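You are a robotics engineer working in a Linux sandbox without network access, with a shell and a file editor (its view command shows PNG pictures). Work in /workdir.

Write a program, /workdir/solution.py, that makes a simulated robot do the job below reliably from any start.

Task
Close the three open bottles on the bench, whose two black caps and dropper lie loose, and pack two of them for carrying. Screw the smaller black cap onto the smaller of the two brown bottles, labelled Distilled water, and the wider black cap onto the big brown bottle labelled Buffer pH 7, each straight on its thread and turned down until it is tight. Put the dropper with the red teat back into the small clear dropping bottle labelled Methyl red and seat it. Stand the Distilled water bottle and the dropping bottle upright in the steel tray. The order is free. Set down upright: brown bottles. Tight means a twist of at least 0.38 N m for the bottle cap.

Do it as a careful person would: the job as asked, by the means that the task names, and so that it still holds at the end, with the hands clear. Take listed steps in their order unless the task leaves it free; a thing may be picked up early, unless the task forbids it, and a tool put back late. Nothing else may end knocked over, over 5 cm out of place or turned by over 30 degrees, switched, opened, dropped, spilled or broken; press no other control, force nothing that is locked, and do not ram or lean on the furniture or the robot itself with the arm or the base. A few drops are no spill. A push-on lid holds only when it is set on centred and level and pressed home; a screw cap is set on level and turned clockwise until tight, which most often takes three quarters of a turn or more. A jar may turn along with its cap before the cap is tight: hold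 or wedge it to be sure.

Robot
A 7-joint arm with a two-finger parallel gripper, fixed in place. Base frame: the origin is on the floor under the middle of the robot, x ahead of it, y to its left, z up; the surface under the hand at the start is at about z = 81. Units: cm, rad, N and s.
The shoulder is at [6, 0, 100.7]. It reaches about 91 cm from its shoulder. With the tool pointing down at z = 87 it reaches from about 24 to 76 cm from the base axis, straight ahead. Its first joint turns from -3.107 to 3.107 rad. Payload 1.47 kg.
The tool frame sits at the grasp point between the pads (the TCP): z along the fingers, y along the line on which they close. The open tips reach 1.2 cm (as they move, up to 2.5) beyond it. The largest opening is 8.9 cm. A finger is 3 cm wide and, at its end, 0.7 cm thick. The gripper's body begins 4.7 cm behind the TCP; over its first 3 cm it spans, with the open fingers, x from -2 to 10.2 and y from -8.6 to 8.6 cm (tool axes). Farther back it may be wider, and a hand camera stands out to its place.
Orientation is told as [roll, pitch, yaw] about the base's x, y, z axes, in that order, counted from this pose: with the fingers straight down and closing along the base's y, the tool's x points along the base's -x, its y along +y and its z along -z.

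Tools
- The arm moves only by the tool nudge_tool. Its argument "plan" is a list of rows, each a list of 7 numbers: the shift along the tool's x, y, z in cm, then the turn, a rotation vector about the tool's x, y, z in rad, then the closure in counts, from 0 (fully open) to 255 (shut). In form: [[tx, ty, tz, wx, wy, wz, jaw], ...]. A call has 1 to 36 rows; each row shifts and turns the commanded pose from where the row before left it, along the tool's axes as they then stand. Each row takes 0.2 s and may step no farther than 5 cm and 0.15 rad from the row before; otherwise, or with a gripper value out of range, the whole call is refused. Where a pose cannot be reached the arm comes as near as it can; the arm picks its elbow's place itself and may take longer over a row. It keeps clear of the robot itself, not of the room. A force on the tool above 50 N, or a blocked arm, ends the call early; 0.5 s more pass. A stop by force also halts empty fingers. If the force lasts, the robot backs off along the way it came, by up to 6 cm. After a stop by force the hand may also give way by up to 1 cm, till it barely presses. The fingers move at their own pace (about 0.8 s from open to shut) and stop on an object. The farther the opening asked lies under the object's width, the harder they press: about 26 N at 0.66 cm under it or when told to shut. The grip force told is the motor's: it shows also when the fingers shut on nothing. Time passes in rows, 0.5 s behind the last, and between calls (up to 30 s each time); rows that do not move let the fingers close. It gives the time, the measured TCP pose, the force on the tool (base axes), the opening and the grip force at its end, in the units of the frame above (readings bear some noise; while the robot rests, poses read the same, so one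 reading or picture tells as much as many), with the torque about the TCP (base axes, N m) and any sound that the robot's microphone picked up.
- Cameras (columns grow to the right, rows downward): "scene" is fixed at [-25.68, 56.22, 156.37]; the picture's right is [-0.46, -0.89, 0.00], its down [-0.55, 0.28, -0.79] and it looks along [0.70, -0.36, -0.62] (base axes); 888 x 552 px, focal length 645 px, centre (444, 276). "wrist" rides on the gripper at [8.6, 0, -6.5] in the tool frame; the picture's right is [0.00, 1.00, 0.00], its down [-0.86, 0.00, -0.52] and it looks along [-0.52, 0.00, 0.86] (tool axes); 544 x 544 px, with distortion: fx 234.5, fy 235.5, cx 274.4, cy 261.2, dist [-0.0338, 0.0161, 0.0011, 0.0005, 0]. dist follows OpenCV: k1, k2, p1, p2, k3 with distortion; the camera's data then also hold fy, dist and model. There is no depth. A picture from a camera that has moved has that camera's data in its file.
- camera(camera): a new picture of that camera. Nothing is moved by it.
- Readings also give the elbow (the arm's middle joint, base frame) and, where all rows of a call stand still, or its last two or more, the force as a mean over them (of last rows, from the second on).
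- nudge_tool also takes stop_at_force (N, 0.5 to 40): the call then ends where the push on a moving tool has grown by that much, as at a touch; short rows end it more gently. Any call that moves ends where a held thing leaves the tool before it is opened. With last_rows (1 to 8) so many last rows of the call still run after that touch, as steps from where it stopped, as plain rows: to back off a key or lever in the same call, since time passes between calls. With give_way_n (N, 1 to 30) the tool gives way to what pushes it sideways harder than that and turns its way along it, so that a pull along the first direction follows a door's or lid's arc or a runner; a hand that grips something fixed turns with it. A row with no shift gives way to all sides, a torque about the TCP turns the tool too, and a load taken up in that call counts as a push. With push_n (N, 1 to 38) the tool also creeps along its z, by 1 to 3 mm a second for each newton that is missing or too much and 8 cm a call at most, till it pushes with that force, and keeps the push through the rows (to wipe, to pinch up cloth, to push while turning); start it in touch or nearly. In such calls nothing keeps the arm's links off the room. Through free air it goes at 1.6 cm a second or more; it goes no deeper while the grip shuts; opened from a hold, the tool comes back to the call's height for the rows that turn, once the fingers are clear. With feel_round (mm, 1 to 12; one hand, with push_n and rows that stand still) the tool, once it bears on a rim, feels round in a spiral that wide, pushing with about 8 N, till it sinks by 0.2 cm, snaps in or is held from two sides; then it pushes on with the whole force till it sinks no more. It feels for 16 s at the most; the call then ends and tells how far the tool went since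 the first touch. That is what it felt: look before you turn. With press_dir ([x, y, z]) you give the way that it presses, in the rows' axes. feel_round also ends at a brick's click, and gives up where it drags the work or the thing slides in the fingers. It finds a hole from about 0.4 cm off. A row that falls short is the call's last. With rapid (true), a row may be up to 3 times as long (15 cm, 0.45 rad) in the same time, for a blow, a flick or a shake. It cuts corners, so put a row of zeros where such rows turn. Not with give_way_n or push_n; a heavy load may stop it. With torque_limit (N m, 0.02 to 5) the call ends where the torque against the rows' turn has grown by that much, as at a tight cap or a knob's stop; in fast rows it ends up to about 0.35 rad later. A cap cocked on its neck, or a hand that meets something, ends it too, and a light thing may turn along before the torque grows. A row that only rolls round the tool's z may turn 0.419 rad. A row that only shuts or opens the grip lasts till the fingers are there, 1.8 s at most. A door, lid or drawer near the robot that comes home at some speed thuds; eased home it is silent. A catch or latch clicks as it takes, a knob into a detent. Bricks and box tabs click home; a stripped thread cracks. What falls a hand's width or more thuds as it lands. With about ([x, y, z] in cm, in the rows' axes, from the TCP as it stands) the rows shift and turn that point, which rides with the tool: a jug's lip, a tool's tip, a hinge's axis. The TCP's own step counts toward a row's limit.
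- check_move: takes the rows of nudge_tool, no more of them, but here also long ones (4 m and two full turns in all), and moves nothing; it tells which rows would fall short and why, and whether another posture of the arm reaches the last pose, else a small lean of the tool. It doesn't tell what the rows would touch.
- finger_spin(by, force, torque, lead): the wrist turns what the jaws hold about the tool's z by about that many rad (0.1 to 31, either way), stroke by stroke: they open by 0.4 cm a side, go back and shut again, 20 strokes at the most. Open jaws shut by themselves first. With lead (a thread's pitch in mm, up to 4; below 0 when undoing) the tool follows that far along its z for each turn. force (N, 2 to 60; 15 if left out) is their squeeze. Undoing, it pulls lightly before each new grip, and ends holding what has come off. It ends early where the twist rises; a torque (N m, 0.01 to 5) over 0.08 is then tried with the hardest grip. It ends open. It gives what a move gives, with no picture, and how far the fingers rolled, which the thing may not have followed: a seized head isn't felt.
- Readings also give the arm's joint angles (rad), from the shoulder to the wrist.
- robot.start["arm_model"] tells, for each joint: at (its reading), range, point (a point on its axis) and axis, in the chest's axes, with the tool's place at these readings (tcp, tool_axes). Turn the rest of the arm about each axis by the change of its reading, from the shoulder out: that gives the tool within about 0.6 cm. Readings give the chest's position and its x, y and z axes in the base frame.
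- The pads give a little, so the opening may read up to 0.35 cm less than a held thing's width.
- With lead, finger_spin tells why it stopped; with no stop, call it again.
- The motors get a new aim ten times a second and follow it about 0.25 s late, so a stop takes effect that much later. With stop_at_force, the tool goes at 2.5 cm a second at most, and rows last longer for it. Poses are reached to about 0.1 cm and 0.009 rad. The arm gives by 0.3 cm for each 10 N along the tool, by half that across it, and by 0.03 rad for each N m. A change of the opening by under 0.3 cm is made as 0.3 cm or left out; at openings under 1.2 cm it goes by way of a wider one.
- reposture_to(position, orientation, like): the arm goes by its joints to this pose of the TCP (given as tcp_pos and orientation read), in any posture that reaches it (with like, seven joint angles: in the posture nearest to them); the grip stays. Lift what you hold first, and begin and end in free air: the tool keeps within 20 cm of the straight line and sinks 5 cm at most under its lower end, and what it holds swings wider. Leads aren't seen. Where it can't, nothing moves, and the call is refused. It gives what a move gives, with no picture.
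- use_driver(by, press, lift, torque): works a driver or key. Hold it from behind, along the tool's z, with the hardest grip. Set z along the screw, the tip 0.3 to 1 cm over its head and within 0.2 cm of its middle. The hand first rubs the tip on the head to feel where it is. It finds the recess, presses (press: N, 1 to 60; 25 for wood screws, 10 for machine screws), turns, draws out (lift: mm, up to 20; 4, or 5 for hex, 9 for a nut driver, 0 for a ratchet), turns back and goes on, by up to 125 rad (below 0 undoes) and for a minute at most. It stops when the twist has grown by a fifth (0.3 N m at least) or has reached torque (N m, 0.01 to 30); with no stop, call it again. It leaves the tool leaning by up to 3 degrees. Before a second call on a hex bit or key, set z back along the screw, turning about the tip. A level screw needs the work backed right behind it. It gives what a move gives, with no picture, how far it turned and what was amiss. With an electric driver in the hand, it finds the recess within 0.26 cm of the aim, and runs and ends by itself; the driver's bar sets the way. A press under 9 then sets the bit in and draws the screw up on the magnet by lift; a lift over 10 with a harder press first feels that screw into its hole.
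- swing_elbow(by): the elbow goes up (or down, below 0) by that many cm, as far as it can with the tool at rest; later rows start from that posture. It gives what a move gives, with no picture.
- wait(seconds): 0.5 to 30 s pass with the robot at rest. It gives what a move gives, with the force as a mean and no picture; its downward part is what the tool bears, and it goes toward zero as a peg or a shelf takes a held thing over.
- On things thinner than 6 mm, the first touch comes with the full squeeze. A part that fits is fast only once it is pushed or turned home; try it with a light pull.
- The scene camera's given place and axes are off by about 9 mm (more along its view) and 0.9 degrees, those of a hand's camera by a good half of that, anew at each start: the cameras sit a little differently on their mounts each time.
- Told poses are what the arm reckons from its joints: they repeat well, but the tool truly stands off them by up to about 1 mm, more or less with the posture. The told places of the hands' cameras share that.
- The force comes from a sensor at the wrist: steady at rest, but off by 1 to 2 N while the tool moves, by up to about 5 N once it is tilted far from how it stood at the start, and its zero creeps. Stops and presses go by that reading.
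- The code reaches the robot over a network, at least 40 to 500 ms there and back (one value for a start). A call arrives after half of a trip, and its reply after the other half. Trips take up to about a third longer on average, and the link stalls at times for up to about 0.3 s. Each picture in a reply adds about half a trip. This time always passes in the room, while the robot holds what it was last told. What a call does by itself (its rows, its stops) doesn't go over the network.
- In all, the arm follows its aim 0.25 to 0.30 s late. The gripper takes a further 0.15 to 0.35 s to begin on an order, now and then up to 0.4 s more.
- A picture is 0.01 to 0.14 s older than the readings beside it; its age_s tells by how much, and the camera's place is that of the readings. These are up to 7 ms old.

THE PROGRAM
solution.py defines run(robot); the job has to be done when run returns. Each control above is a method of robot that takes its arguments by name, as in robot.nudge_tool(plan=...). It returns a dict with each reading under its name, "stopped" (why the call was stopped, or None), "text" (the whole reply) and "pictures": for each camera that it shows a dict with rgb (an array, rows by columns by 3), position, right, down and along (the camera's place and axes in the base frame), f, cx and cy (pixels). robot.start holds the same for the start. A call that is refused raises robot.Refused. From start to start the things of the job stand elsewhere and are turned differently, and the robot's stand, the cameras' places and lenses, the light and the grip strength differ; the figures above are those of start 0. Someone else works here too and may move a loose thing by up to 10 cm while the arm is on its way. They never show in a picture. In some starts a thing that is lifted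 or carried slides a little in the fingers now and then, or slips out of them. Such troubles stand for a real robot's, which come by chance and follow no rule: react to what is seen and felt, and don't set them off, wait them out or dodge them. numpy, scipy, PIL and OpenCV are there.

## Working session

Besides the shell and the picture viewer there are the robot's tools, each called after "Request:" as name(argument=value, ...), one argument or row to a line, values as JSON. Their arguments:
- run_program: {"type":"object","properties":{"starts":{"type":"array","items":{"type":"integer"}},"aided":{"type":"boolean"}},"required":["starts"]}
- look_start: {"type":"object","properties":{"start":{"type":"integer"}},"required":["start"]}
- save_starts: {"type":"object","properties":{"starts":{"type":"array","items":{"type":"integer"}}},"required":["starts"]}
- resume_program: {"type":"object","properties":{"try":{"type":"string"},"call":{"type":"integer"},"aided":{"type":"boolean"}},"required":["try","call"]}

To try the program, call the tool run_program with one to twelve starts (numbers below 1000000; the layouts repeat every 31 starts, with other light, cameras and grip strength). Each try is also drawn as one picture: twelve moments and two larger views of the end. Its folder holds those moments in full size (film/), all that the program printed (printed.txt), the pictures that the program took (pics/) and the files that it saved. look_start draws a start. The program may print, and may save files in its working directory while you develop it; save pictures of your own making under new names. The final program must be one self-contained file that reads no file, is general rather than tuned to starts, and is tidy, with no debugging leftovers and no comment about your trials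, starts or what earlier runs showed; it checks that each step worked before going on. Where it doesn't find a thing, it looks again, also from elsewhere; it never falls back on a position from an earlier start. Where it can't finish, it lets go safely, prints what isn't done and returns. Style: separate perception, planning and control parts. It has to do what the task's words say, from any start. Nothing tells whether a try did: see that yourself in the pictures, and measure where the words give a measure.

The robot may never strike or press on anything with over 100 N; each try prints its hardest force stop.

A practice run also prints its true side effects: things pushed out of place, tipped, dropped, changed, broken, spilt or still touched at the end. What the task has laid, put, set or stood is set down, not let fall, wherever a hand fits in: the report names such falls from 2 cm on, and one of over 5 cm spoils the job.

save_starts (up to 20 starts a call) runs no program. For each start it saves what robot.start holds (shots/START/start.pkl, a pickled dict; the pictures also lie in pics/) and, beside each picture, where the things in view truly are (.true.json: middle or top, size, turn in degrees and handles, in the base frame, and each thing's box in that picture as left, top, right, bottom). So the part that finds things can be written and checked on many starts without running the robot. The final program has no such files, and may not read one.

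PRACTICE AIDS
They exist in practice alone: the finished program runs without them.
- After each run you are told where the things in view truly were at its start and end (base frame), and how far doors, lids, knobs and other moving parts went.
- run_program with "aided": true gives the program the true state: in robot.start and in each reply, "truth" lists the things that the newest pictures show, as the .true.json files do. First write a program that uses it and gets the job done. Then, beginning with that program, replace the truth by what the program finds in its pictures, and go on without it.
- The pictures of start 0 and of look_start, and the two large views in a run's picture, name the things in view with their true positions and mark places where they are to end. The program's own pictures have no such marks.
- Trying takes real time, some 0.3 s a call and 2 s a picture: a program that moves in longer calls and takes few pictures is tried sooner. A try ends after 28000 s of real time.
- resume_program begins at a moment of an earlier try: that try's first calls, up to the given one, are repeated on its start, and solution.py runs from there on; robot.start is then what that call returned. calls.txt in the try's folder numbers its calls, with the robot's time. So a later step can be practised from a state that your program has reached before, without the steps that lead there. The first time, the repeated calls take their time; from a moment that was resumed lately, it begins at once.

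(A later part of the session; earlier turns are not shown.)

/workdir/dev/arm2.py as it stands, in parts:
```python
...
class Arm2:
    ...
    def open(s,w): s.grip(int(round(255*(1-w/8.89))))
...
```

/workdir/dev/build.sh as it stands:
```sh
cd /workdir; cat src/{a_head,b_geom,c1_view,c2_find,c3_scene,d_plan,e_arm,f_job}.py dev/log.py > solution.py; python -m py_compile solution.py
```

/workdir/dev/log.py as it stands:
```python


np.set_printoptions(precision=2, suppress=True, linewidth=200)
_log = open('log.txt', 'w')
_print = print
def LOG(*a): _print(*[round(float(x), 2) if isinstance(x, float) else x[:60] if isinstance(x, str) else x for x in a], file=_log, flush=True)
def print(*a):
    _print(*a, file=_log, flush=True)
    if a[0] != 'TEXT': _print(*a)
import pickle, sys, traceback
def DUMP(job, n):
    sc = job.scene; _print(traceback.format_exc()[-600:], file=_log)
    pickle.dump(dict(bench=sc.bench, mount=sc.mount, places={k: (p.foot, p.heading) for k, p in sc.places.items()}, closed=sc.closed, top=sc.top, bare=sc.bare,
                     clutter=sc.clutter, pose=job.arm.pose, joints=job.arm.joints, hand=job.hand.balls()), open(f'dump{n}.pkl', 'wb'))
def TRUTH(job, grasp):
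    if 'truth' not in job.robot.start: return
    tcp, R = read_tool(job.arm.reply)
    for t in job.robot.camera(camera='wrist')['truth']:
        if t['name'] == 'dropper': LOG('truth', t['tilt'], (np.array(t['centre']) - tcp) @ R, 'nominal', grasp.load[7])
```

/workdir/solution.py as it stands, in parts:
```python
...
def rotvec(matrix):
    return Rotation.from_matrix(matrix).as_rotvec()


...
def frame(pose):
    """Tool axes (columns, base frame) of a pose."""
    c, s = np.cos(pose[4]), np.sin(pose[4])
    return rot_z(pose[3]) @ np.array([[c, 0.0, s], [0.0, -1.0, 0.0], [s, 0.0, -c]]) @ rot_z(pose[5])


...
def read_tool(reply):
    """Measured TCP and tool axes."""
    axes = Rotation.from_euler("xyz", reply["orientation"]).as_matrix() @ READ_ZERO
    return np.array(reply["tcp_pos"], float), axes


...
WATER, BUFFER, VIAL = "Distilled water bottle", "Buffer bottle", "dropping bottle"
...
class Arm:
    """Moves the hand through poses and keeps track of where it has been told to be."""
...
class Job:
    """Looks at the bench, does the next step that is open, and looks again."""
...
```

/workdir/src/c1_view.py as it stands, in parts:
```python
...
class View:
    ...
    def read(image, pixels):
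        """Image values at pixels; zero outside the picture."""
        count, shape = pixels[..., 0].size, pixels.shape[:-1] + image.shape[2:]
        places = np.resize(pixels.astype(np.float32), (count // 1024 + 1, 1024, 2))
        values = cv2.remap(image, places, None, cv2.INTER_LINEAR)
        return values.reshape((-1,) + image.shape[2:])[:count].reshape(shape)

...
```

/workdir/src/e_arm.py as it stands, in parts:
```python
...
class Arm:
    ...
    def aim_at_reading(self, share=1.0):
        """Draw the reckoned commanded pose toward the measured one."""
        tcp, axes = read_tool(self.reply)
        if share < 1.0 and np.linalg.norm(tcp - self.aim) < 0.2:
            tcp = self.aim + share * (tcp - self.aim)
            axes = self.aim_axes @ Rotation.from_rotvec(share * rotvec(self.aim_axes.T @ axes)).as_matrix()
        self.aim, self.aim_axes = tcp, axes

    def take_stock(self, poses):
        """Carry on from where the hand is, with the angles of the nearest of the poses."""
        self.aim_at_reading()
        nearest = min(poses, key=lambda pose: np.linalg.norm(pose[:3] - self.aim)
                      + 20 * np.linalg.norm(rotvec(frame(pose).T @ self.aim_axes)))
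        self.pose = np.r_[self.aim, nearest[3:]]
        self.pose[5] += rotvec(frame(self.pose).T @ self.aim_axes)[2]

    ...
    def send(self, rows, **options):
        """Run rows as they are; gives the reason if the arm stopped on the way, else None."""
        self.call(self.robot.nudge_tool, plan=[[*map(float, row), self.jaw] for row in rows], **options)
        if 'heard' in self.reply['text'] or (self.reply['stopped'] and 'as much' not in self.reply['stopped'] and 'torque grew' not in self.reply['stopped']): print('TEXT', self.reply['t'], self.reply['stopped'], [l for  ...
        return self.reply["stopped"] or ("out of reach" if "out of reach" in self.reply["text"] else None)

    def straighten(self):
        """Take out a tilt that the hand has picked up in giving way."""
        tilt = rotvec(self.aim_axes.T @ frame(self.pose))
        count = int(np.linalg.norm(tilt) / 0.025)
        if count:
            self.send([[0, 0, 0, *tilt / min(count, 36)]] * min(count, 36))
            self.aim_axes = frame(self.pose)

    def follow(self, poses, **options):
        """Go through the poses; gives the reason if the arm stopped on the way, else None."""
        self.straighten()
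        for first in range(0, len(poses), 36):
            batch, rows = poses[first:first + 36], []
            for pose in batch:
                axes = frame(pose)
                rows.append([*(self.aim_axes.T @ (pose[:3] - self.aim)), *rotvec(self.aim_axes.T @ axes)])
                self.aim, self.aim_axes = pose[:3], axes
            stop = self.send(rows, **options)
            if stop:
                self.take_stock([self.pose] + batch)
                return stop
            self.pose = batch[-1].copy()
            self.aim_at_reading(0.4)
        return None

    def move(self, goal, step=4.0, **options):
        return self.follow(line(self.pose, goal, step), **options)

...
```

Request:
run_program(
  starts=[312,314,321,324,333,310],
)

```text
start 312: the program ran to its end; ended at 740 s after 361 calls; force stops 0; side effects: none; picture: runs/040_start312/film.png
truly, at the start (base frame, cm): reagent bottle middle [37.3, 40.0, 90.6], turned 180.0 degrees; reagent bottle middle [19.7, 73.5, 92.3], turned -21.0 degrees; dropping bottle middle [55.1, 28.7, 85.2], turned 13.0 degrees; steel tray top [46.6, 55.2, 81.3], turned -45.0 degrees
truly, at the end (base frame, cm): reagent bottle middle [43.6, 58.1, 91.0], turned 166.0 degrees; reagent bottle middle [21.9, 60.1, 92.3], turned -24.0 degrees; dropping bottle middle [49.3, 50.2, 85.6], turned -43.0 degrees; steel tray top [46.6, 55.2, 81.3], turned -45.0 degrees; bottle cap middle [21.9, 60.1, 102.7], turned -94.0 degrees; bottle cap middle [43.6, 58.1, 99.5], turned 122.0 degrees; dropper middle [49.3, 50.2, 88.2], turned 119.0 degrees; steel tray middle [46.6, 55.2, 83.1], turned -45.0 degrees
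truly, parts that move: end socket cover turns from 0 (shut) to 140 (open) degrees: -0 at the start, -0 to -0 on the way, -0 at the end; stirrer plate stir dial turns from 0 (shut) to 180 (open) degrees: 0 at the start, 0 to 0 on the way, 0 at the end; stirrer plate heat dial turns from 270 (shut) to 0 (open) degrees: 270 at the start, 270 to 270 on the way, 270 at the end; end cupboard right drawer slides from 0 (shut) to 360 (open) mm: 0 at the start, 0 to 0 on the way, 0 at the end
Looking again: the robot refused a move: row 1 steps farther than a row can; nothing moved. 195.1
All done. 739.8

start 314: the program ran to its end; ended at 728 s after 342 calls; force stops 0; side effects: none; picture: runs/040_start314/film.png
truly, at the start (base frame, cm): reagent bottle middle [41.2, 20.4, 90.6], turned 142.0 degrees; reagent bottle middle [15.8, 69.7, 92.3], turned 95.0 degrees; dropping bottle middle [63.8, 49.8, 85.2], turned 56.0 degrees; steel tray top [46.7, 55.2, 81.3], turned -45.0 degrees
truly, at the end (base frame, cm): reagent bottle middle [43.7, 58.2, 91.0], turned 164.0 degrees; reagent bottle middle [22.0, 60.0, 92.3], turned 90.0 degrees; dropping bottle middle [49.2, 50.1, 85.6], turned 88.0 degrees; steel tray top [46.7, 55.2, 81.3], turned -45.0 degrees; bottle cap middle [22.0, 60.0, 102.7], turned -98.0 degrees; bottle cap middle [43.7, 58.2, 99.5], turned 136.0 degrees; dropper middle [49.2, 50.1, 88.2], turned -138.0 degrees; steel tray middle [46.7, 55.2, 83.1], turned -45.0 degrees
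truly, parts that move: end socket cover turns from 0 (shut) to 140 (open) degrees: -0 at the start, -0 to -0 on the way, -0 at the end; stirrer plate stir dial turns from 0 (shut) to 180 (open) degrees: 0 at the start, 0 to 0 on the way, 0 at the end; stirrer plate heat dial turns from 270 (shut) to 0 (open) degrees: 270 at the start, 270 to 270 on the way, 270 at the end; end cupboard right drawer slides from 0 (shut) to 360 (open) mm: 0 at the start, 0 to 0 on the way, 0 at the end
All done. 727.2

start 321: the program ran to its end; ended at 704 s after 347 calls; force stops 0; side effects: none; picture: runs/040_start321/film.png
truly, at the start (base frame, cm): reagent bottle middle [37.1, 17.2, 90.6], turned -112.0 degrees; reagent bottle middle [23.4, 63.6, 92.3], turned -51.0 degrees; dropping bottle middle [32.6, 28.8, 85.2], turned -103.0 degrees; steel tray top [43.1, 51.6, 81.3], turned -45.0 degrees; dropper middle [23.7, 37.9, 82.1], turned -45.0 degrees; bottle cap middle [45.9, 48.8, 82.7], turned -45.0 degrees; steel tray middle [43.1, 51.6, 83.1], turned -45.0 degrees; bottle cap middle [39.6, 55.2, 82.7], turned -45.0 degrees
truly, at the end (base frame, cm): reagent bottle middle [40.1, 54.7, 91.0], turned -96.0 degrees; reagent bottle middle [22.2, 59.9, 92.3], turned -61.0 degrees; dropping bottle middle [45.6, 46.7, 85.6], turned -176.0 degrees; steel tray top [43.1, 51.6, 81.3], turned -45.0 degrees; bottle cap middle [40.1, 54.7, 99.5], turned 128.0 degrees; bottle cap middle [22.2, 59.9, 102.7], turned -110.0 degrees; dropper middle [45.6, 46.7, 88.2], turned 123.0 degrees; steel tray middle [43.1, 51.6, 83.1], turned -45.0 degrees
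truly, parts that move: end socket cover turns from 0 (shut) to 140 (open) degrees: -0 at the start, -0 to -0 on the way, -0 at the end; stirrer plate stir dial turns from 0 (shut) to 180 (open) degrees: 0 at the start, 0 to 0 on the way, 0 at the end; stirrer plate heat dial turns from 270 (shut) to 0 (open) degrees: 270 at the start, 270 to 270 on the way, 270 at the end; end cupboard right drawer slides from 0 (shut) to 360 (open) mm: 0 at the start, 0 to 0 on the way, 0 at the end
Looking again: the robot refused a move: row 1 steps farther than a row can; nothing moved. 165.8
All done. 704.3

start 324: the program ran to its end; ended at 785 s after 401 calls; force stops 0; side effects: none; picture: runs/040_start324/film.png
truly, at the start (base frame, cm): reagent bottle middle [24.5, 25.1, 90.6], turned -70.0 degrees; reagent bottle middle [11.6, 66.8, 92.3], turned -25.0 degrees; dropping bottle middle [62.9, 36.8, 85.2], turned -103.0 degrees; steel tray top [39.6, 48.1, 81.3], turned -45.0 degrees; dropper middle [20.2, 34.4, 82.1], turned -45.0 degrees
truly, at the end (base frame, cm): reagent bottle middle [36.6, 51.0, 91.0], turned -78.0 degrees; reagent bottle middle [11.8, 62.2, 92.3], turned -29.0 degrees; dropping bottle middle [42.3, 42.8, 85.6], turned -164.0 degrees; bottle cap middle [36.6, 51.0, 99.5], turned 124.0 degrees; dropper middle [42.3, 42.8, 88.2], turned 104.0 degrees; bottle cap middle [11.8, 62.2, 102.7], turned -102.0 degrees; steel tray middle [39.6, 48.1, 83.1], turned -45.0 degrees; porcelain pestle middle [40.3, 64.4, 82.3], turned -45.0 degrees; bath beaker middle [29.0, 74.3, 87.3], turned -75.0 degrees
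truly, parts that move: end socket cover turns from 0 (shut) to 140 (open) degrees: -0 at the start, -0 to -0 on the way, -0 at the end; stirrer plate stir dial turns from 0 (shut) to 180 (open) degrees: 0 at the start, 0 to 0 on the way, 0 at the end; stirrer plate heat dial turns from 270 (shut) to 0 (open) degrees: 270 at the start, 270 to 270 on the way, 270 at the end; end cupboard right drawer slides from 0 (shut) to 360 (open) mm: 0 at the start, 0 to 0 on the way, 0 at the end
All done. 785.2

start 333: the program ran to its end; ended at 818 s after 364 calls; force stops 0; side effects: none; picture: runs/040_start333/film.png
truly, at the start (base frame, cm): reagent bottle middle [46.5, 33.3, 90.6], turned 161.0 degrees; reagent bottle middle [31.3, 64.6, 92.3], turned 113.0 degrees; dropping bottle middle [69.4, 44.0, 85.2], turned 9.0 degrees; steel tray top [50.2, 51.6, 81.3], turned -45.0 degrees
truly, at the end (base frame, cm): reagent bottle middle [47.2, 54.6, 91.0], turned 169.0 degrees; reagent bottle middle [27.8, 58.3, 92.3], turned 115.0 degrees; dropping bottle middle [52.7, 46.5, 85.6], turned 44.0 degrees; steel tray top [50.2, 51.6, 81.3], turned -45.0 degrees; bottle cap middle [27.8, 58.3, 102.7], turned 94.0 degrees; bottle cap middle [47.2, 54.6, 99.5], turned 136.0 degrees; dropper middle [52.7, 46.5, 88.2], turned -147.0 degrees; steel tray middle [50.2, 51.6, 83.1], turned -45.0 degrees
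truly, parts that move: end socket cover turns from 0 (shut) to 140 (open) degrees: -0 at the start, -0 to -0 on the way, -0 at the end; stirrer plate heat dial turns from 270 (shut) to 0 (open) degrees: 270 at the start, 270 to 270 on the way, 270 at the end; stirrer plate stir dial turns from 0 (shut) to 180 (open) degrees: 0 at the start, 0 to 0 on the way, 0 at the end; end cupboard right drawer slides from 0 (shut) to 360 (open) mm: 0 at the start, 0 to 0 on the way, 0 at the end
All done. 817.5

start 310: the program ran to its end; ended at 914 s after 364 calls; force stops 0; side effects: none; picture: runs/040_start310/film.png
truly, at the start (base frame, cm): reagent bottle middle [49.4, 4.8, 90.6], turned -28.0 degrees; reagent bottle middle [25.7, 57.9, 92.3], turned -21.0 degrees; dropping bottle middle [65.5, 16.4, 85.2], turned -77.0 degrees; steel tray top [50.2, 44.6, 81.3], turned -45.0 degrees
truly, at the end (base frame, cm): reagent bottle middle [47.0, 47.3, 91.0], turned -9.0 degrees; reagent bottle middle [25.7, 57.8, 92.3], turned -16.0 degrees; dropping bottle middle [52.8, 39.4, 85.6], turned -127.0 degrees; bottle cap middle [25.7, 57.8, 102.7], turned -108.0 degrees; bottle cap middle [47.0, 47.3, 99.5], turned 123.0 degrees; dropper middle [52.8, 39.4, 88.2], turned 108.0 degrees; steel tray middle [50.2, 44.6, 83.1], turned -45.0 degrees; bath beaker middle [39.6, 70.7, 87.3], turned -75.0 degrees
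truly, parts that move: stirrer plate stir dial turns from 0 (shut) to 180 (open) degrees: 0 at the start, 0 to 0 on the way, 0 at the end; end socket cover turns from 0 (shut) to 140 (open) degrees: -0 at the start, -0 to -0 on the way, -0 at the end; stirrer plate heat dial turns from 270 (shut) to 0 (open) degrees: 270 at the start, 270 to 270 on the way, 270 at the end; end cupboard right drawer slides from 0 (shut) to 360 (open) mm: 0 at the start, 0 to 0 on the way, 0 at the end
Looking again: the thing has slipped out of the fingers. 487.4
All done. 912.8
```

```bash
cd /workdir; grep -v "^go\|^found" runs/040_start312/log.txt | head -70; grep -n -B3 -A12 "refused" runs/040_start321/log.txt | cut -c1-250 | head -60
```

```text
calib [  -0.03    0.59   -0.31  -22.27   -6.15 -159.78    0.05] 81.0
== screw_cap Distilled water bottle 33.0
measure small cap 3 [49.49 52.45] [-0.05  0.  ] 0.19
measure small cap 1 [49.39 52.35] [-0.1 -0.1] 0.3
took 3.38 25.9
measure small cap 1 [49.39 52.45] [-0.1  0. ] 0.3
took 3.38 25.5
measure Distilled water bottle 3 [37.35 40.15] [-0.1  0. ] 0.34
measure Distilled water bottle 1 [37.15 40.2 ] [-0.2   0.05] 0.33
peck 0 [-0.01 -0.   -0.14]
peck 1 [ 0.07  0.06 -0.16]
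peck 2 [ 0.04 -0.13 -0.14]
peck 3 [-0.1   0.07 -0.17]
peck 4 [ 0.01 -0.1  -0.9 ]
thread [-0.15 -0.14 -2.23] stopped in row 14: the force on the tool changed by as much 
stroke 4.44 stopped in row 34: the torque grew by the amount asked; the  [ 37.31  40.17 100.53] 3.38
flats [3.38 3.38 3.38 3.35 3.31 3.35] 3.31
tighten 24.01 0.01 [0.   0.21 0.23 0.25 0.28 0.29 0.3  0.29 0.37 0.4  0.39 0.37 0.44 0.44 0.44] 0.03 3.31
Looking again: the robot refused a move: row 1 steps farther than a row can; nothing moved. 195.1
 arm.follow(polyline([arm.pose] + poses, 1.5) if gently else poses)
  File "solution.py", line 1094, in follow
    stop = self.send(rows, **options)
  File "solution.py", line 1073, in send
    self.call(self.robot.nudge_tool, plan=[[*map(float, row), self.jaw] for row in rows], **options)
    ~~~~~~~~~^^^^^^^^^^^^^^^^^^^^^^^^^^^^^^^^^^^^^^^^^^^^^^^^^^^^^^^^^^^^^^^^^^^^^^^^^^^^^^^^^^^^^^^
  File "solution.py", line 1069, in call
    raise Trouble(f"the robot refused a move: {refusal}") from refusal
<run_path>.Trouble: the robot refused a move: row 1 steps farther than a row can; nothing moved

== screw_cap Buffer bottle 227.1
measure Buffer bottle 3 [19.65 73.5 ] [-0.05  0.2 ] 0.35
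RELOCATE Buffer bottle [19.65 73.5  81.  ] [22. 60. 81.]
measure Buffer bottle 1 [19.69 73.52] [0.04 0.02] 0.37
took 3.31 26.0
weight 12.7
set down stopped in row 16: the force on the tool changed by as much  [-0.02 -0.08  0.04] [-1.3  1.3 -4.9]
measure wide cap 3 [43.05 58.77] [-0.1 -0.1] 0.26
measure wide cap 1 [43.05 58.79] [0.   0.02] 0.27
took 4.28 25.4
measure wide cap 1 [43.   58.72] [-0.05 -0.05] 0.24
took 4.28 25.8
measure Buffer bottle 3 [21.9 60.1] [-0.1  0.1] 0.4
measure Buffer bottle 1 [21.85 60.15] [-0.05  0.05] 0.37
peck 0 [ 0.07  0.02 -0.14]
peck 1 [-0.08 -0.01 -0.9 ]
thread [-0.05 -0.04 -2.21] stopped in row 15: the force on the tool changed by as much 
stroke 4.32 stopped in row 33: the torque grew by the amount asked; the  [ 21.87  60.07 104.02] 4.28
flats [4.25 4.18 4.18 4.25 4.28 4.28] 4.1
tighten 23.74 0.02 [0.   0.4  0.43 0.53 0.6  0.64] 0.03 4.1
== pack Distilled water bottle 432.5
measure Distilled water bottle 3 [37.55 40.45] [0. 0.] 0.31
measure Distilled water bottle 1 [37.55 40.35] [ 0.  -0.1] 0.27
took 3.35 25.9
weight 7.4
set down stopped in row 3: the force on the tool changed by as much a [-0.   -0.04  0.05] [-0.6 -0.1 -2.9]
== insert_dropper dropping bottle 516.7
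measure dropping bottle 3 [55.18 28.8 ] [0. 0.] 0.35
measure dropper 3 [27.3 41.5] [-0.05 -0.05] 0.88
measure dropper 1 [27.45 41.75] [0.15 0.25] 0.87
took 1.4 25.7
inward [8.   8.09 6.01] [ 4.59 15.86]
held dropper -0.0 0.1 0.35
vial below 0.5742832
load [-4.15  0.05  2.37  0.65] [-9.64  0.1   3.17  0.2 ]
into mouth None [ 0.03 -0.01  2.06]
TEXT 612.0 stopped in row 31: the force on the tool changed by as much as was asked; the commanded pose now lies on the row's line, as far along as the tool got ['heard: snap'] 1.4 [55.07 26.98 92.16]
seated stopped in row 31: the force on the tool changed by as much  [ 0.07 -0.08 -0.09] True
== pack dropping bottle 648.0
measure dropping bottle 3 [55.2 28.8] [0. 0.] 0.31
measure dropping bottle 1 [55.1 28.7] [-0.1 -0.1] 0.28
36-flats [3.39 3.39 3.39 3.39 3.36 3.33] 3.33
37-tighten 25.85 0.04 [0.   0.18 0.17 0.19 0.22 0.23 0.26 0.29 0.45 0.47 0.42] 0.01 3.27
38-go [ 0.67 -0.41 -0.13  2.22 -0.06  1.36  0.11] 0.18 [  8.97  41.89 116.     1.5    0.45   0.  ]
39:Looking again: the robot refused a move: row 1 steps farther than a row can; nothing moved. 165.8
40- arm.follow(polyline([arm.pose] + poses, 1.5) if gently else poses)
41-  File "solution.py", line 1094, in follow
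42-    stop = self.send(rows, **options)
43-  File "solution.py", line 1073, in send
44-    self.call(self.robot.nudge_tool, plan=[[*map(float, row), self.jaw] for row in rows], **options)
45-    ~~~~~~~~~^^^^^^^^^^^^^^^^^^^^^^^^^^^^^^^^^^^^^^^^^^^^^^^^^^^^^^^^^^^^^^^^^^^^^^^^^^^^^^^^^^^^^^^
46-  File "solution.py", line 1069, in call
47:    raise Trouble(f"the robot refused a move: {refusal}") from refusal
48:<run_path>.Trouble: the robot refused a move: row 1 steps farther than a row can; nothing moved
49-
50-go [ 0.67 -0.42 -0.13  2.18 -0.06  1.38  0.11] 0.17 [  8.97  41.89 116.     1.5    0.45   0.  ]
51-go [ 1.13 -0.55  0.27  2.14  0.2   1.1  -0.16] 0.37 [ 28.69  35.34 116.     1.     0.45   0.  ]
52-go [ 0.89 -0.52  0.08  2.13  0.07  1.08 -0.06] 0.11 [ 42.86  20.14 116.     0.5    0.45   0.  ]
53-go [ 0.64 -0.53 -0.1   2.14 -0.07  1.08  0.06] 0.14 [ 48.     0.   116.     0.     0.45   0.  ]
54-go [ 0.39 -0.55 -0.28  2.14 -0.22  1.09  0.17] 0.39 [ 44.36  23.52 114.     0.55   0.     1.5 ]
55-go [ 0.44 -0.07  0.11  1.62  0.    1.59  1.5 ] 0.07 [ 32.47  27.26 114.     0.8    0.     2.8 ]
56-go [ 0.41 -0.32  0.3   1.85  0.09  1.6   2.71] 0.0 [ 28.39  39.03 114.     1.05   0.    -1.5 ]
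57-found tray [43.12 51.76] 2.36 0.81
58-found Buffer bottle [23.35 63.45 80.99] 0.24
59-found Distilled water bottle [37.5  17.45 80.99] 0.22
60-found dropping bottle [32.58 28.85 80.99] 0.34
```

```bash
cd /workdir; grep -v "^go\|^found" runs/040_start310/log.txt | cut -c1-220; for s in 312 314 321 324 333 310; do grep -c peck runs/040_start$s/log.txt; done
```

```text
calib [  0.01   0.35  -0.22  14.97  22.26 -24.61   0.65] 81.01
== screw_cap Distilled water bottle 38.8
measure small cap 3 [53.06 41.72] [-0.02  0.02] 0.21
measure small cap 1 [52.99 41.67] [-0.07 -0.05] 0.25
took 3.46 27.6
measure small cap 1 [53.06 41.62] [ 0.  -0.1] 0.22
took 3.46 28.0
measure Distilled water bottle 3 [49.45  4.65] [ 0.1 -0.1] 0.33
measure Distilled water bottle 1 [49.3  4.8] [-0.15  0.15] 0.27
peck 0 [ 0.02 -0.   -0.89]
thread [-0.01  0.09 -2.14] stopped in row 14: the force on the tool changed by as much 
stroke 4.65 stopped in row 34: the torque grew by the amount asked; the  [ 49.39   4.6  100.63] 3.38
flats [3.38 3.38 3.35 3.31 3.35 3.38] 3.31
tighten 25.39 -0.01 [0.   0.19 0.24 0.27 0.29 0.31 0.3  0.41 0.38 0.48 0.48] 0.09 3.31
== screw_cap Buffer bottle 242.8
measure wide cap 3 [46.65 48.08] [-0.1   0.05] 0.23
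measure wide cap 1 [46.6  48.08] [-0.05  0.  ] 0.23
took 4.28 27.7
measure wide cap 1 [46.6  48.03] [-0.05 -0.05] 0.24
took 4.28 27.7
measure Buffer bottle 3 [25.75 57.8 ] [0. 0.] 0.35
measure Buffer bottle 1 [25.59 57.78] [-0.16 -0.02] 0.31
peck 0 [-0.    0.02 -0.25]
peck 1 [ 0.02 -0.08 -0.24]
peck 2 [-0.09 -0.03 -0.9 ]
thread [-0.09 -0.02 -2.34] stopped in row 15: the force on the tool changed by as much 
stroke 4.34 stopped in row 33: the torque grew by the amount asked; the  [ 25.75  57.74 103.95] 4.25
flats [4.25 4.25 4.25 4.21 4.18 4.21] 4.1
tighten 25.21 0.01 [0.   0.44 0.51 0.57 0.58] 0.06 4.1
== pack Distilled water bottle 444.6
measure Distilled water bottle 3 [49.25  4.6 ] [ 0.1  -0.05] 0.28
measure Distilled water bottle 1 [49.3   4.55] [ 0.05 -0.05] 0.24
took 3.35 27.7
TEXT 486.0 stopped in row 15: the held thing left the tool; the commanded pose is now the measured one [] 2.41 [ 49.25   4.61 104.87]
weight 0.0
Looking again: the thing has slipped out of the fingers. 487.4
call last):
  File "solution.py", line 1551, in run
    step(name)
    ~~~~^^^^^^
  File "solution.py", line 1509, in pack
    self.move_thing(bottle, self.planner.tray_spot(bottle))
    ~~~~~~~~~~~~~~~^^^^^^^^^^^^^^^^^^^^^^^^^^^^^^^^^^^^^^^^
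  File "solution.py", line 1432, in move_thing
    self.hand.carry(poses)
    ~~~~~~~~~~~~~~~^^^^^^^
  File "solution.py", line 1214, in carry
    self.check_hold()
    ~~~~~~~~~~~~~~~^^
  File "solution.py", line 1163, in check_hold
    raise Trouble("the thing has slipped out of the fingers")
<run_path>.Trouble: the thing has slipped out of the fingers

== pack Distilled water bottle 530.4
measure Distilled water bottle 3 [49.3   4.55] [ 0.15 -0.05] 0.28
measure Distilled water bottle 1 [49.3  4.5] [ 0.   -0.05] 0.23
took 3.35 27.8
weight 7.6
set down stopped in row 36: the force on the tool changed by as much  [0.03 0.04 0.13] [ 0.3  0.  -4.2]
== insert_dropper dropping bottle 645.2
measure dropping bottle 3 [65.52 16.35] [0.   0.05] 0.38
measure dropper 3 [30.85 30.8 ] [-0.    0.05] 0.9
measure dropper 1 [31.   31.05] [0.15 0.25] 0.89
took 1.4 28.3
inward [7.97 8.02 6.06] [ 4.49 15.69]
held dropper 0.02 0.15 0.36
vial below 0.72830945
load [-4.13  0.08  2.46  0.65] [-9.61  0.15  3.37  0.2 ]
into mouth None [-0.01 -0.07  2.14]
TEXT 755.6 stopped in row 31: the force on the tool changed by as much as was asked; the commanded pose now lies on the row's line, as far along as the tool got ['heard: snap'] 1.4 [64.96 14.75 92.26]
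seated stopped in row 31: the force on the tool changed by as much  [ 0.1   0.03 -0.04] True
== pack dropping bottle 802.5
measure dropping bottle 3 [65.38 16.32] [0.   0.05] 0.31
measure dropping bottle 1 [65.33 16.32] [-0.05  0.  ] 0.29
took 2.63 27.7
weight 1.4
set down stopped in row 10: the force on the tool changed by as much  [ 0.1   0.04 -0.06] [ 0.1 -0.3  0.4]
All done. 912.8
7
4
4
20
10
4
```

```bash
cd /workdir; ls runs/040_start321; awk '$0 ~ /16[0-9]\.[0-9]|17[0-2]\.[0-9]/' runs/040_start321/calls.txt | cut -c1-300 | head -30; head -5 runs/040_start321/calls.txt | cut -c1-200
```

```text
calls.txt
dump0.pkl
film
film.png
log.txt
pics
printed.txt
solution.py
88 160.7 s nudge_tool
89 161.5 s nudge_tool
90 163.3 s nudge_tool
91 165.0 s nudge_tool
92 165.8 s nudge_tool
93 166.9 s nudge_tool
94 170.7 s nudge_tool
95 170.7 s camera
96 171.7 s swing_elbow
1 3.3 s reposture_to
2 6.2 s nudge_tool
3 6.2 s camera
4 7.2 s swing_elbow
5 9.7 s nudge_tool
```

```bash
cd /workdir; cat >> dev/log.py <<'EOF'

_trace = open('trace.txt', 'w')
_call = Arm.call
def _traced(self, control, **a):
    before = self.aim.copy()
    try:
        _call(self, control, **a)
    finally:
        tcp, R = read_tool(self.reply)
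        plan = a.get('plan', [])
        tilt = rotvec(R.T @ frame(self.pose)) if self.pose is not None else None
        _print(round(self.reply['t'], 1), getattr(control, '__name__', '?'), len(plan), np.array(plan[0]) if plan else '', {k: round(v, 2) for k, v in a.items() if isinstance(v, float)}, 'tcp', tcp, 'aim', self.aim, 'aimtilt', rotvec(R.T @ self.aim_axes), 'F', self.force, 'M', self.moment, 'w', self.opening, self.reply['finger_force'], (self.reply.get('stopped') or '')[:50], file=_trace, flush=True)
Arm.call = _traced
EOF
bash dev/build.sh; cp solution.py /tmp/sol_full.py
cat >> solution.py <<'EOF'
_ss = Job.screw_cap
def _one(self, bottle):
    if bottle == BUFFER: raise SystemExit
    _ss(self, bottle)
Job.screw_cap = _one
_run = run
def run(robot):
    try: _run(robot)
    except SystemExit: pass
EOF
```

```text
(no output)
```

Request:
run_program(
  starts=[321,312],
  aided=true,
)

```text
start 321: the program ran to its end; ended at 196 s after 106 calls; force stops 0; side effects: none; picture: runs/041_start321/film.png
truly, at the start (base frame, cm): reagent bottle middle [37.1, 17.2, 90.6], turned -112.0 degrees; reagent bottle middle [23.4, 63.6, 92.3], turned -51.0 degrees; dropping bottle middle [32.6, 28.8, 85.2], turned -103.0 degrees; steel tray top [43.1, 51.6, 81.3], turned -45.0 degrees; dropper middle [23.7, 37.9, 82.1], turned -45.0 degrees; bottle cap middle [45.9, 48.8, 82.7], turned -45.0 degrees; steel tray middle [43.1, 51.6, 83.1], turned -45.0 degrees; bottle cap middle [39.6, 55.2, 82.7], turned -45.0 degrees
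truly, at the end (base frame, cm): reagent bottle middle [37.4, 17.4, 90.6], turned -122.0 degrees; reagent bottle middle [23.4, 63.6, 92.3], turned -51.0 degrees; dropping bottle middle [32.6, 28.8, 85.2], turned -103.0 degrees; steel tray top [43.1, 51.6, 81.3], turned -45.0 degrees; bottle cap middle [37.4, 17.4, 99.1], turned 102.0 degrees; dropper middle [23.7, 37.9, 82.1], turned -45.0 degrees; bottle cap middle [39.6, 55.2, 82.7], turned -45.0 degrees; steel tray middle [43.1, 51.6, 83.1], turned -45.0 degrees
truly, parts that move: end socket cover turns from 0 (shut) to 140 (open) degrees: -0 at the start, -0 to -0 on the way, -0 at the end

start 312: the program ran to its end; ended at 205 s after 112 calls; force stops 0; side effects: none; picture: runs/041_start312/film.png
truly, at the start (base frame, cm): reagent bottle middle [37.3, 40.0, 90.6], turned 180.0 degrees; reagent bottle middle [19.7, 73.5, 92.3], turned -21.0 degrees; dropping bottle middle [55.1, 28.7, 85.2], turned 13.0 degrees; steel tray top [46.6, 55.2, 81.3], turned -45.0 degrees
truly, at the end (base frame, cm): reagent bottle middle [37.5, 40.2, 90.6], turned 165.0 degrees; reagent bottle middle [19.7, 73.5, 92.3], turned -21.0 degrees; dropping bottle middle [55.1, 28.7, 85.2], turned 13.0 degrees; steel tray top [46.6, 55.2, 81.3], turned -45.0 degrees; bottle cap middle [37.5, 40.2, 99.1], turned 121.0 degrees; dropper middle [27.3, 41.4, 82.1], turned -45.0 degrees; bottle cap middle [43.1, 58.7, 82.7], turned -45.0 degrees; steel tray middle [46.6, 55.2, 83.1], turned -45.0 degrees
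truly, parts that move: end socket cover turns from 0 (shut) to 140 (open) degrees: -0 at the start, -0 to -0 on the way, -0 at the end
Looking again: the robot refused a move: row 1 steps farther than a row can; nothing moved. 172.3
```

```bash
cd /workdir; awk '$1>148 && $1<180' runs/041_start312/trace.txt | cut -c1-330; grep -A3 -B3 refused runs/041_start312/log.txt | cut -c1-200 | head -12
```

```text
149.1 call 1 [  0.   0.   0.   0.   0.   0. 118.] {} tcp [ 37.43  40.06 100.9 ] aim [ 37.42  40.08 100.91] aimtilt [ 0.  0. -0.] F [0.1 0.4 0. ] M [-0.06  0.01  0.01] w 4.79 0.0 
150.0 call 1 [  0.03  -0.03  -0.05   0.     0.    -0.12 118.  ] {} tcp [ 37.42  40.1  101.02] aim [ 37.41  40.1  100.95] aimtilt [ 0.  0. -0.] F [-0.1  0.1  0. ] M [-0.02 -0.03  0.  ] w 4.79 0.0 
151.4 call 1 [  0.   0.   0.   0.   0.   0. 255.] {} tcp [ 37.43  40.14 101.02] aim [ 37.41  40.1  100.98] aimtilt [ 0. -0. -0.] F [ 0.9  1.4 -0.1] M [ 0.04 -0.01  0.01] w 3.38 26.0 
153.3 call 6 [  0.   0.   0.   0.   0.   0. 255.] {'push_n': 23.92} tcp [ 37.5   40.22 100.99] aim [ 37.41  40.1  100.98] aimtilt [ 0.   -0.02 -0.  ] F [-4.3 -4.4 23.3] M [-0.09  0.19  0.01] w 3.38 25.9 
154.5 call 3 [ -0.1   -0.07   0.     0.    -0.     0.   255.  ] {'push_n': 23.92} tcp [ 37.47  40.2  100.98] aim [ 37.41  40.1  100.98] aimtilt [ 0.   -0.02 -0.  ] F [-2.6 -4.3 22.8] M [-0.03  0.14  0.02] w 3.38 25.6 
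155.8 call 3 [ -0.1   -0.03   0.     0.    -0.     0.   255.  ] {'push_n': 23.92} tcp [ 37.47  40.18 100.98] aim [ 37.41  40.1  100.98] aimtilt [ 0.   -0.02 -0.  ] F [-1.9 -2.7 23.3] M [-0.01 -0.02  0.03] w 3.38 26.2 
157.0 call 3 [ -0.06  -0.02   0.    -0.    -0.     0.   255.  ] {'push_n': 23.92} tcp [ 37.46  40.17 100.97] aim [ 37.41  40.1  100.98] aimtilt [ 0.   -0.02 -0.  ] F [ 0.  -0.5 22.9] M [ 0.   -0.03  0.04] w 3.38 25.8 
157.9 call 1 [  0.     0.     0.     0.     0.     0.04 255.  ] {'push_n': 23.92} tcp [ 37.46  40.17 100.97] aim [ 37.46  40.17 100.97] aimtilt [ 0.    0.   -0.04] F [-0.1 -0.6 24.6] M [-0.04  0.01  0.23] w 3.38 26.3 
158.7 call 1 [  0.     0.     0.     0.     0.     0.04 255.  ] {'push_n': 23.92} tcp [ 37.46  40.17 100.96] aim [ 37.46  40.17 100.97] aimtilt [ 0.   -0.   -0.04] F [ 0.1 -1.2 24.5] M [-0.02 -0.02  0.27] w 3.38 25.7 
159.6 call 1 [  0.     0.     0.     0.     0.     0.04 255.  ] {'push_n': 23.92} tcp [ 37.45  40.17 100.96] aim [ 37.46  40.17 100.96] aimtilt [ 0.    0.   -0.04] F [ 0.2 -0.3 22.9] M [-0.03 -0.09  0.29] w 3.38 26.3 
160.4 call 1 [  0.     0.     0.     0.     0.     0.04 255.  ] {'push_n': 23.92} tcp [ 37.43  40.15 100.95] aim [ 37.45  40.17 100.96] aimtilt [-0.01 -0.   -0.05] F [ 0.3 -0.3 23.1] M [ 0.   -0.04  0.32] w 3.38 26.1 
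161.3 call 1 [  0.     0.     0.     0.     0.     0.04 255.  ] {'push_n': 23.92} tcp [ 37.43  40.15 100.95] aim [ 37.43  40.15 100.95] aimtilt [ 0.   -0.   -0.04] F [ 0.6 -0.3 23. ] M [-0.03 -0.05  0.31] w 3.38 25.8 
162.1 call 1 [  0.     0.     0.     0.     0.     0.04 255.  ] {'push_n': 23.92} tcp [ 37.42  40.15 100.95] aim [ 37.43  40.15 100.95] aimtilt [ 0.   -0.   -0.04] F [ 0.1 -1.4 24.7] M [ 0.01 -0.02  0.31] w 3.38 25.7 
163.0 call 1 [  0.     0.     0.     0.     0.     0.04 255.  ] {'push_n': 23.92} tcp [ 37.42  40.15 100.92] aim [ 37.42  40.15 100.95] aimtilt [ 0.    0.   -0.04] F [ 1.  -0.6 22.5] M [-0.01  0.01  0.38] w 3.38 25.4 
163.8 call 1 [  0.     0.     0.     0.     0.     0.04 255.  ] {'push_n': 23.92} tcp [ 37.45  40.2  100.86] aim [ 37.42  40.15 100.92] aimtilt [-0.    0.   -0.04] F [-0.6 -0.1 23. ] M [-0.04 -0.02  0.34] w 3.35 26.0 
164.7 call 1 [  0.     0.     0.     0.     0.     0.04 255.  ] {'push_n': 23.92} tcp [ 37.46  40.18 100.82] aim [ 37.45  40.2  100.86] aimtilt [ 0.   -0.   -0.05] F [ 0.   0.1 22.5] M [-0.01  0.01  0.32] w 3.35 25.9 
165.5 call 1 [  0.     0.     0.     0.     0.     0.04 255.  ] {'push_n': 23.92} tcp [ 37.46  40.19 100.78] aim [ 37.46  40.18 100.82] aimtilt [ 0.    0.   -0.04] F [-0.1  0.2 22.6] M [-0.03 -0.04  0.44] w 3.31 25.1 
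166.3 call 1 [  0.     0.     0.     0.     0.     0.04 255.  ] {'push_n': 23.92} tcp [ 37.45  40.19 100.76] aim [ 37.46  40.19 100.78] aimtilt [-0.   -0.   -0.05] F [ 0.1  0.4 22.9] M [-0.04 -0.05  0.45] w 3.31 25.5 
167.2 call 1 [  0.     0.     0.     0.     0.     0.04 255.  ] {'push_n': 23.92} tcp [ 37.46  40.21 100.76] aim [ 37.45  40.19 100.76] aimtilt [ 0.   -0.   -0.05] F [-0.3 -0.2 24.7] M [-0.05 -0.04  0.46] w 3.31 25.7 
168.1 call 1 [  0.01  -0.    -0.74   0.     0.     0.   255.  ] {} tcp [ 37.47  40.18 100.76] aim [ 37.46  40.21 100.76] aimtilt [-0.   -0.   -0.01] F [ 2.2  3.5 12.9] M [ 0.03 -0.25  0.16] w 3.31 25.5 
169.7 call 1 [  0.   0.   0.   0.   0.   0. 101.] {} tcp [ 37.48  40.18 100.76] aim [ 37.46  40.21 100.76] aimtilt [-0.   -0.   -0.01] F [0.  0.3 0.1] M [-0.05  0.01  0.01] w 5.4 0.0 
171.4 call 5 [  0.02  -0.    -0.86  -0.    -0.02  -0.   101.  ] {} tcp [ 37.26  39.99 104.  ] aim [ 37.48  40.18 105.08] aimtilt [ 0.    0.03 -0.  ] F [ 0.   0.2 -0.3] M [-0.02  0.    0.  ] w 5.4 0.1 
172.3 call 1 [  0.     0.     0.     0.     0.03  -0.   101.  ] {} tcp [ 37.29  40.04 103.97] aim [ 37.26  39.99 104.  ] aimtilt [-0.   -0.02 -0.  ] F [ 0.1 -0.2  0. ] M [0.02 0.02 0.01] w 5.4 0.0 
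172.3 call 12 [  0.29   0.04  -5.05   0.     0.     0.   101.  ] {} tcp [ 37.29  40.04 103.97] aim [ 37.29  40.04 103.97] aimtilt [0. 0. 0.] F [ 0.1 -0.2  0. ] M [0.02 0.02 0.01] w 5.4 0.0 
173.4 call 2 [  0.23   0.05  -1.66  -0.     0.    -0.   101.  ] {} tcp [ 37.55  40.19 106.25] aim [ 37.48  40.18 106.18] aimtilt [-0. -0. -0.] F [ 0.   0.5 -0.3] M [-0.07  0.    0.  ] w 5.4 0.0 
176.5 call 12 [ -0.02  -0.02  -3.4   -0.    -0.    -0.   101.  ] {} tcp [  8.96  41.98 115.94] aim [  8.97  41.89 116.  ] aimtilt [ 0.    0.01 -0.  ] F [0.1 0.1 0.1] M [-0.03  0.02  0.03] w 5.4 0.0 
179.4 call 9 [ -0.02   0.01  -0.04   0.     0.    -0.   101.  ] {} tcp [ 28.7   35.3  116.03] aim [ 28.69  35.34 116.  ] aimtilt [ 0.  0. -0.] F [-0.6  0.5  0. ] M [-0.07 -0.07 -0.03] w 5.4 0.1 
flats [3.46 3.46 3.38 3.38 3.38 3.35] 3.38
tighten 23.92 0.01 [0.   0.22 0.26 0.28 0.31 0.3  0.3  0.37 0.33 0.31 0.43 0.44 0.45] 0.21 3.31
go [ 1.24  0.13 -0.36  1.68  0.04  1.37  0.03] 0.36 [  8.97  41.89 116.     1.5    0.45   0.  ]
Looking again: the robot refused a move: row 1 steps farther than a row can; nothing moved. 172.3
follow
    stop = self.send(rows, **options)
  File "solution.py", line 1073, in send
--
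    _call(self, control, **a)
    ~~~~~^^^^^^^^^^^^^^^^^^^^
  File "solution.py", line 1069, in call
    raise Trouble(f"the robot refused a move: {refusal}") from refusal
```

```bash
cd /workdir; python - <<'EOF'
import re
p='src/e_arm.py'; s=open(p).read()
old=s[s.index("    def straighten(self):"):s.index("    def move(self, goal, step=4.0")]
new='''    def straighten(self):
        """Take out a tilt or offset that the hand has picked up in giving way."""
        shift, tilt = self.aim_axes.T @ (self.pose[:3] - self.aim), rotvec(self.aim_axes.T @ frame(self.pose))
        count = int(min(36, max(np.linalg.norm(shift) / 0.8, np.linalg.norm(tilt) / 0.025)))
        if count:
            self.send([np.r_[shift, tilt] / count] * count)
            self.aim, self.aim_axes = self.pose[:3], frame(self.pose)

    def follow(self, poses, **options):
        """Go through the poses; gives the reason if the arm stopped on the way, else None."""
        for first in range(0, len(poses), 36):
            self.straighten()
            batch, rows = poses[first:first + 36], []
            for pose in batch:
                axes = frame(pose)
                rows.append([*(self.aim_axes.T @ (pose[:3] - self.aim)), *rotvec(self.aim_axes.T @ axes)])
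                self.aim, self.aim_axes = pose[:3], axes
            stop = self.send(rows, **options)
            if stop:
                self.take_stock([self.pose] + batch)
                return stop
            self.pose = batch[-1].copy()
            self.aim_at_reading(0.4)
        return None

'''
s=s.replace(old,new); open(p,'w').write(s)
EOF
cat dev/t_plan.py | head -60; grep -n "peck" runs/040_start324/log.txt
```

```text
import pickle,json,time,sys
exec(''.join(open('src/'+f).read() for f in('a_head.py','b_geom.py','c1_view.py','c2_find.py','c3_scene.py','d_plan.py')))
np.set_printoptions(precision=2,suppress=True,linewidth=170)
S=pickle.load(open('dev/scenes.pkl','rb'))
def scene_of(s):
    sc=Scene()
    if s in S:
        d=S[s]; sc.places={k:Place(*v) for k,v in d['places'].items()}; sc.top,sc.bare,sc.clutter=d['top'],d['bare'],d['clutter']; return sc
    T={}
    for c in ('scene','wrist'):
        for t in json.load(open(f'shots/{s}/pics/000_{c}.true.json'))['things']:
            T[t['name']+str(t['size'][0])]=np.array(t.get('centre',t.get('top')))[:2]
    tr=T['steel tray17.0']; sc.places[TRAY]=Place(np.r_[tr,81.],np.pi*.75); u=unit(np.pi*.75)
    for k,p in ((WATER,T['reagent bottle8.0']),(BUFFER,T['reagent bottle10.0']),(VIAL,T['dropping bottle5.1']),(SMALL_CAP,tr-4.5*u),(WIDE_CAP,tr+4.5*u)): sc.places[k]=Place(sc.standing_at(p))
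    dr=[v for k,v in T.items() if k.startswith('dropper')]
    sc.places[DROPPER]=Place(np.r_[dr[0] if dr else tr-25*unit(np.pi/4)+4*u,81.],np.pi/4)
    v=(sc.cells-tr)@unit(np.pi/4); sc.top=sc.bare=(v>-34)&(v<20)
    return sc
if __name__=='__main__':
  for s in (map(int,sys.argv[1:]) if sys.argv[1:] else range(31)):
    st=pickle.load(open(f'shots/{s}/start.pkl','rb')); ch=Chain(st); sc=scene_of(s); pl=Planner(ch,sc); out=[]; t=time.time()
    for b in (WATER,BUFFER):
        g=pl.cap_grasps(LID_OF[b]); out.append('cap %s'%('NONE' if g is None else '%.1f/%.1f'%(g[1].pose[5],min(pl.room_to_take(LID_OF[b],x) for x in g))))
        out.append('screw %s r%.0f'%('NONE' if pl.screw_pose(b) is None else 'ok',radius(sc.foot(b))))
    for b in (WATER,BUFFER): sc.closed.add(b); del sc.places[LID_OF[b]]
    def drop():
        g=pl.dropper_grasp()
        if g is None: return 'drop NONE'
        i=pl.insertion(g.load)
        return 'drop %.1f ins %s'%(pl.room_to_take(DROPPER,g),'NONE' if i is None else '%.1f'%(i[3]-azimuth(sc.foot(VIAL))))
    def pack(n):
        goal=pl.tray_spot(n); c=pl.carry(n,goal)
        out.append('%s %s'%(n[:3],'NONE' if c is None else 'l%.1f h%.1f rm%.1f'%(c[0].pose[4],max(p[2] for p in c[1])-c[0].pose[2],pl.room([c[0].pose]+c[1],hand_balls(c[0].opening),sc.posts(without=[n])))))
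        sc.places[n]=Place(goal)
    out.append(drop()); pack(WATER); out.append(drop()); sc.closed.add(VIAL); del sc.places[DROPPER]; pack(VIAL)
    print(s,' | '.join(out),'%.1fs'%(time.time()-t))
33:peck 0 [-0.    0.03 -0.07]
34:peck 1 [-0.   -0.11 -0.12]
35:peck 2 [ 0.1  -0.04 -0.09]
36:peck 3 [-0.07  0.01 -0.1 ]
37:peck 4 [ 0.05  0.08 -0.1 ]
38:peck 5 [-0.03  0.16 -0.1 ]
39:peck 6 [-0.12 -0.09 -0.09]
40:peck 7 [-0.16  0.08 -0.09]
41:peck 8 [ 0.16  0.06 -0.09]
42:peck 9 [ 0.1  -0.11 -0.09]
43:peck 10 [ 0.12  0.19 -0.08]
44:peck 11 [ 0.01 -0.01 -0.08]
45:peck 12 [-0.1  -0.21 -0.09]
46:peck 13 [-0.13  0.01 -0.95]
91:peck 0 [-0.01  0.02 -0.1 ]
92:peck 1 [ 0.03 -0.15 -0.11]
93:peck 2 [ 0.06  0.   -0.11]
94:peck 3 [-0.04 -0.05 -0.34]
95:peck 4 [ 0.02  0.15 -0.33]
96:peck 5 [-0.13  0.05 -0.9 ]
```

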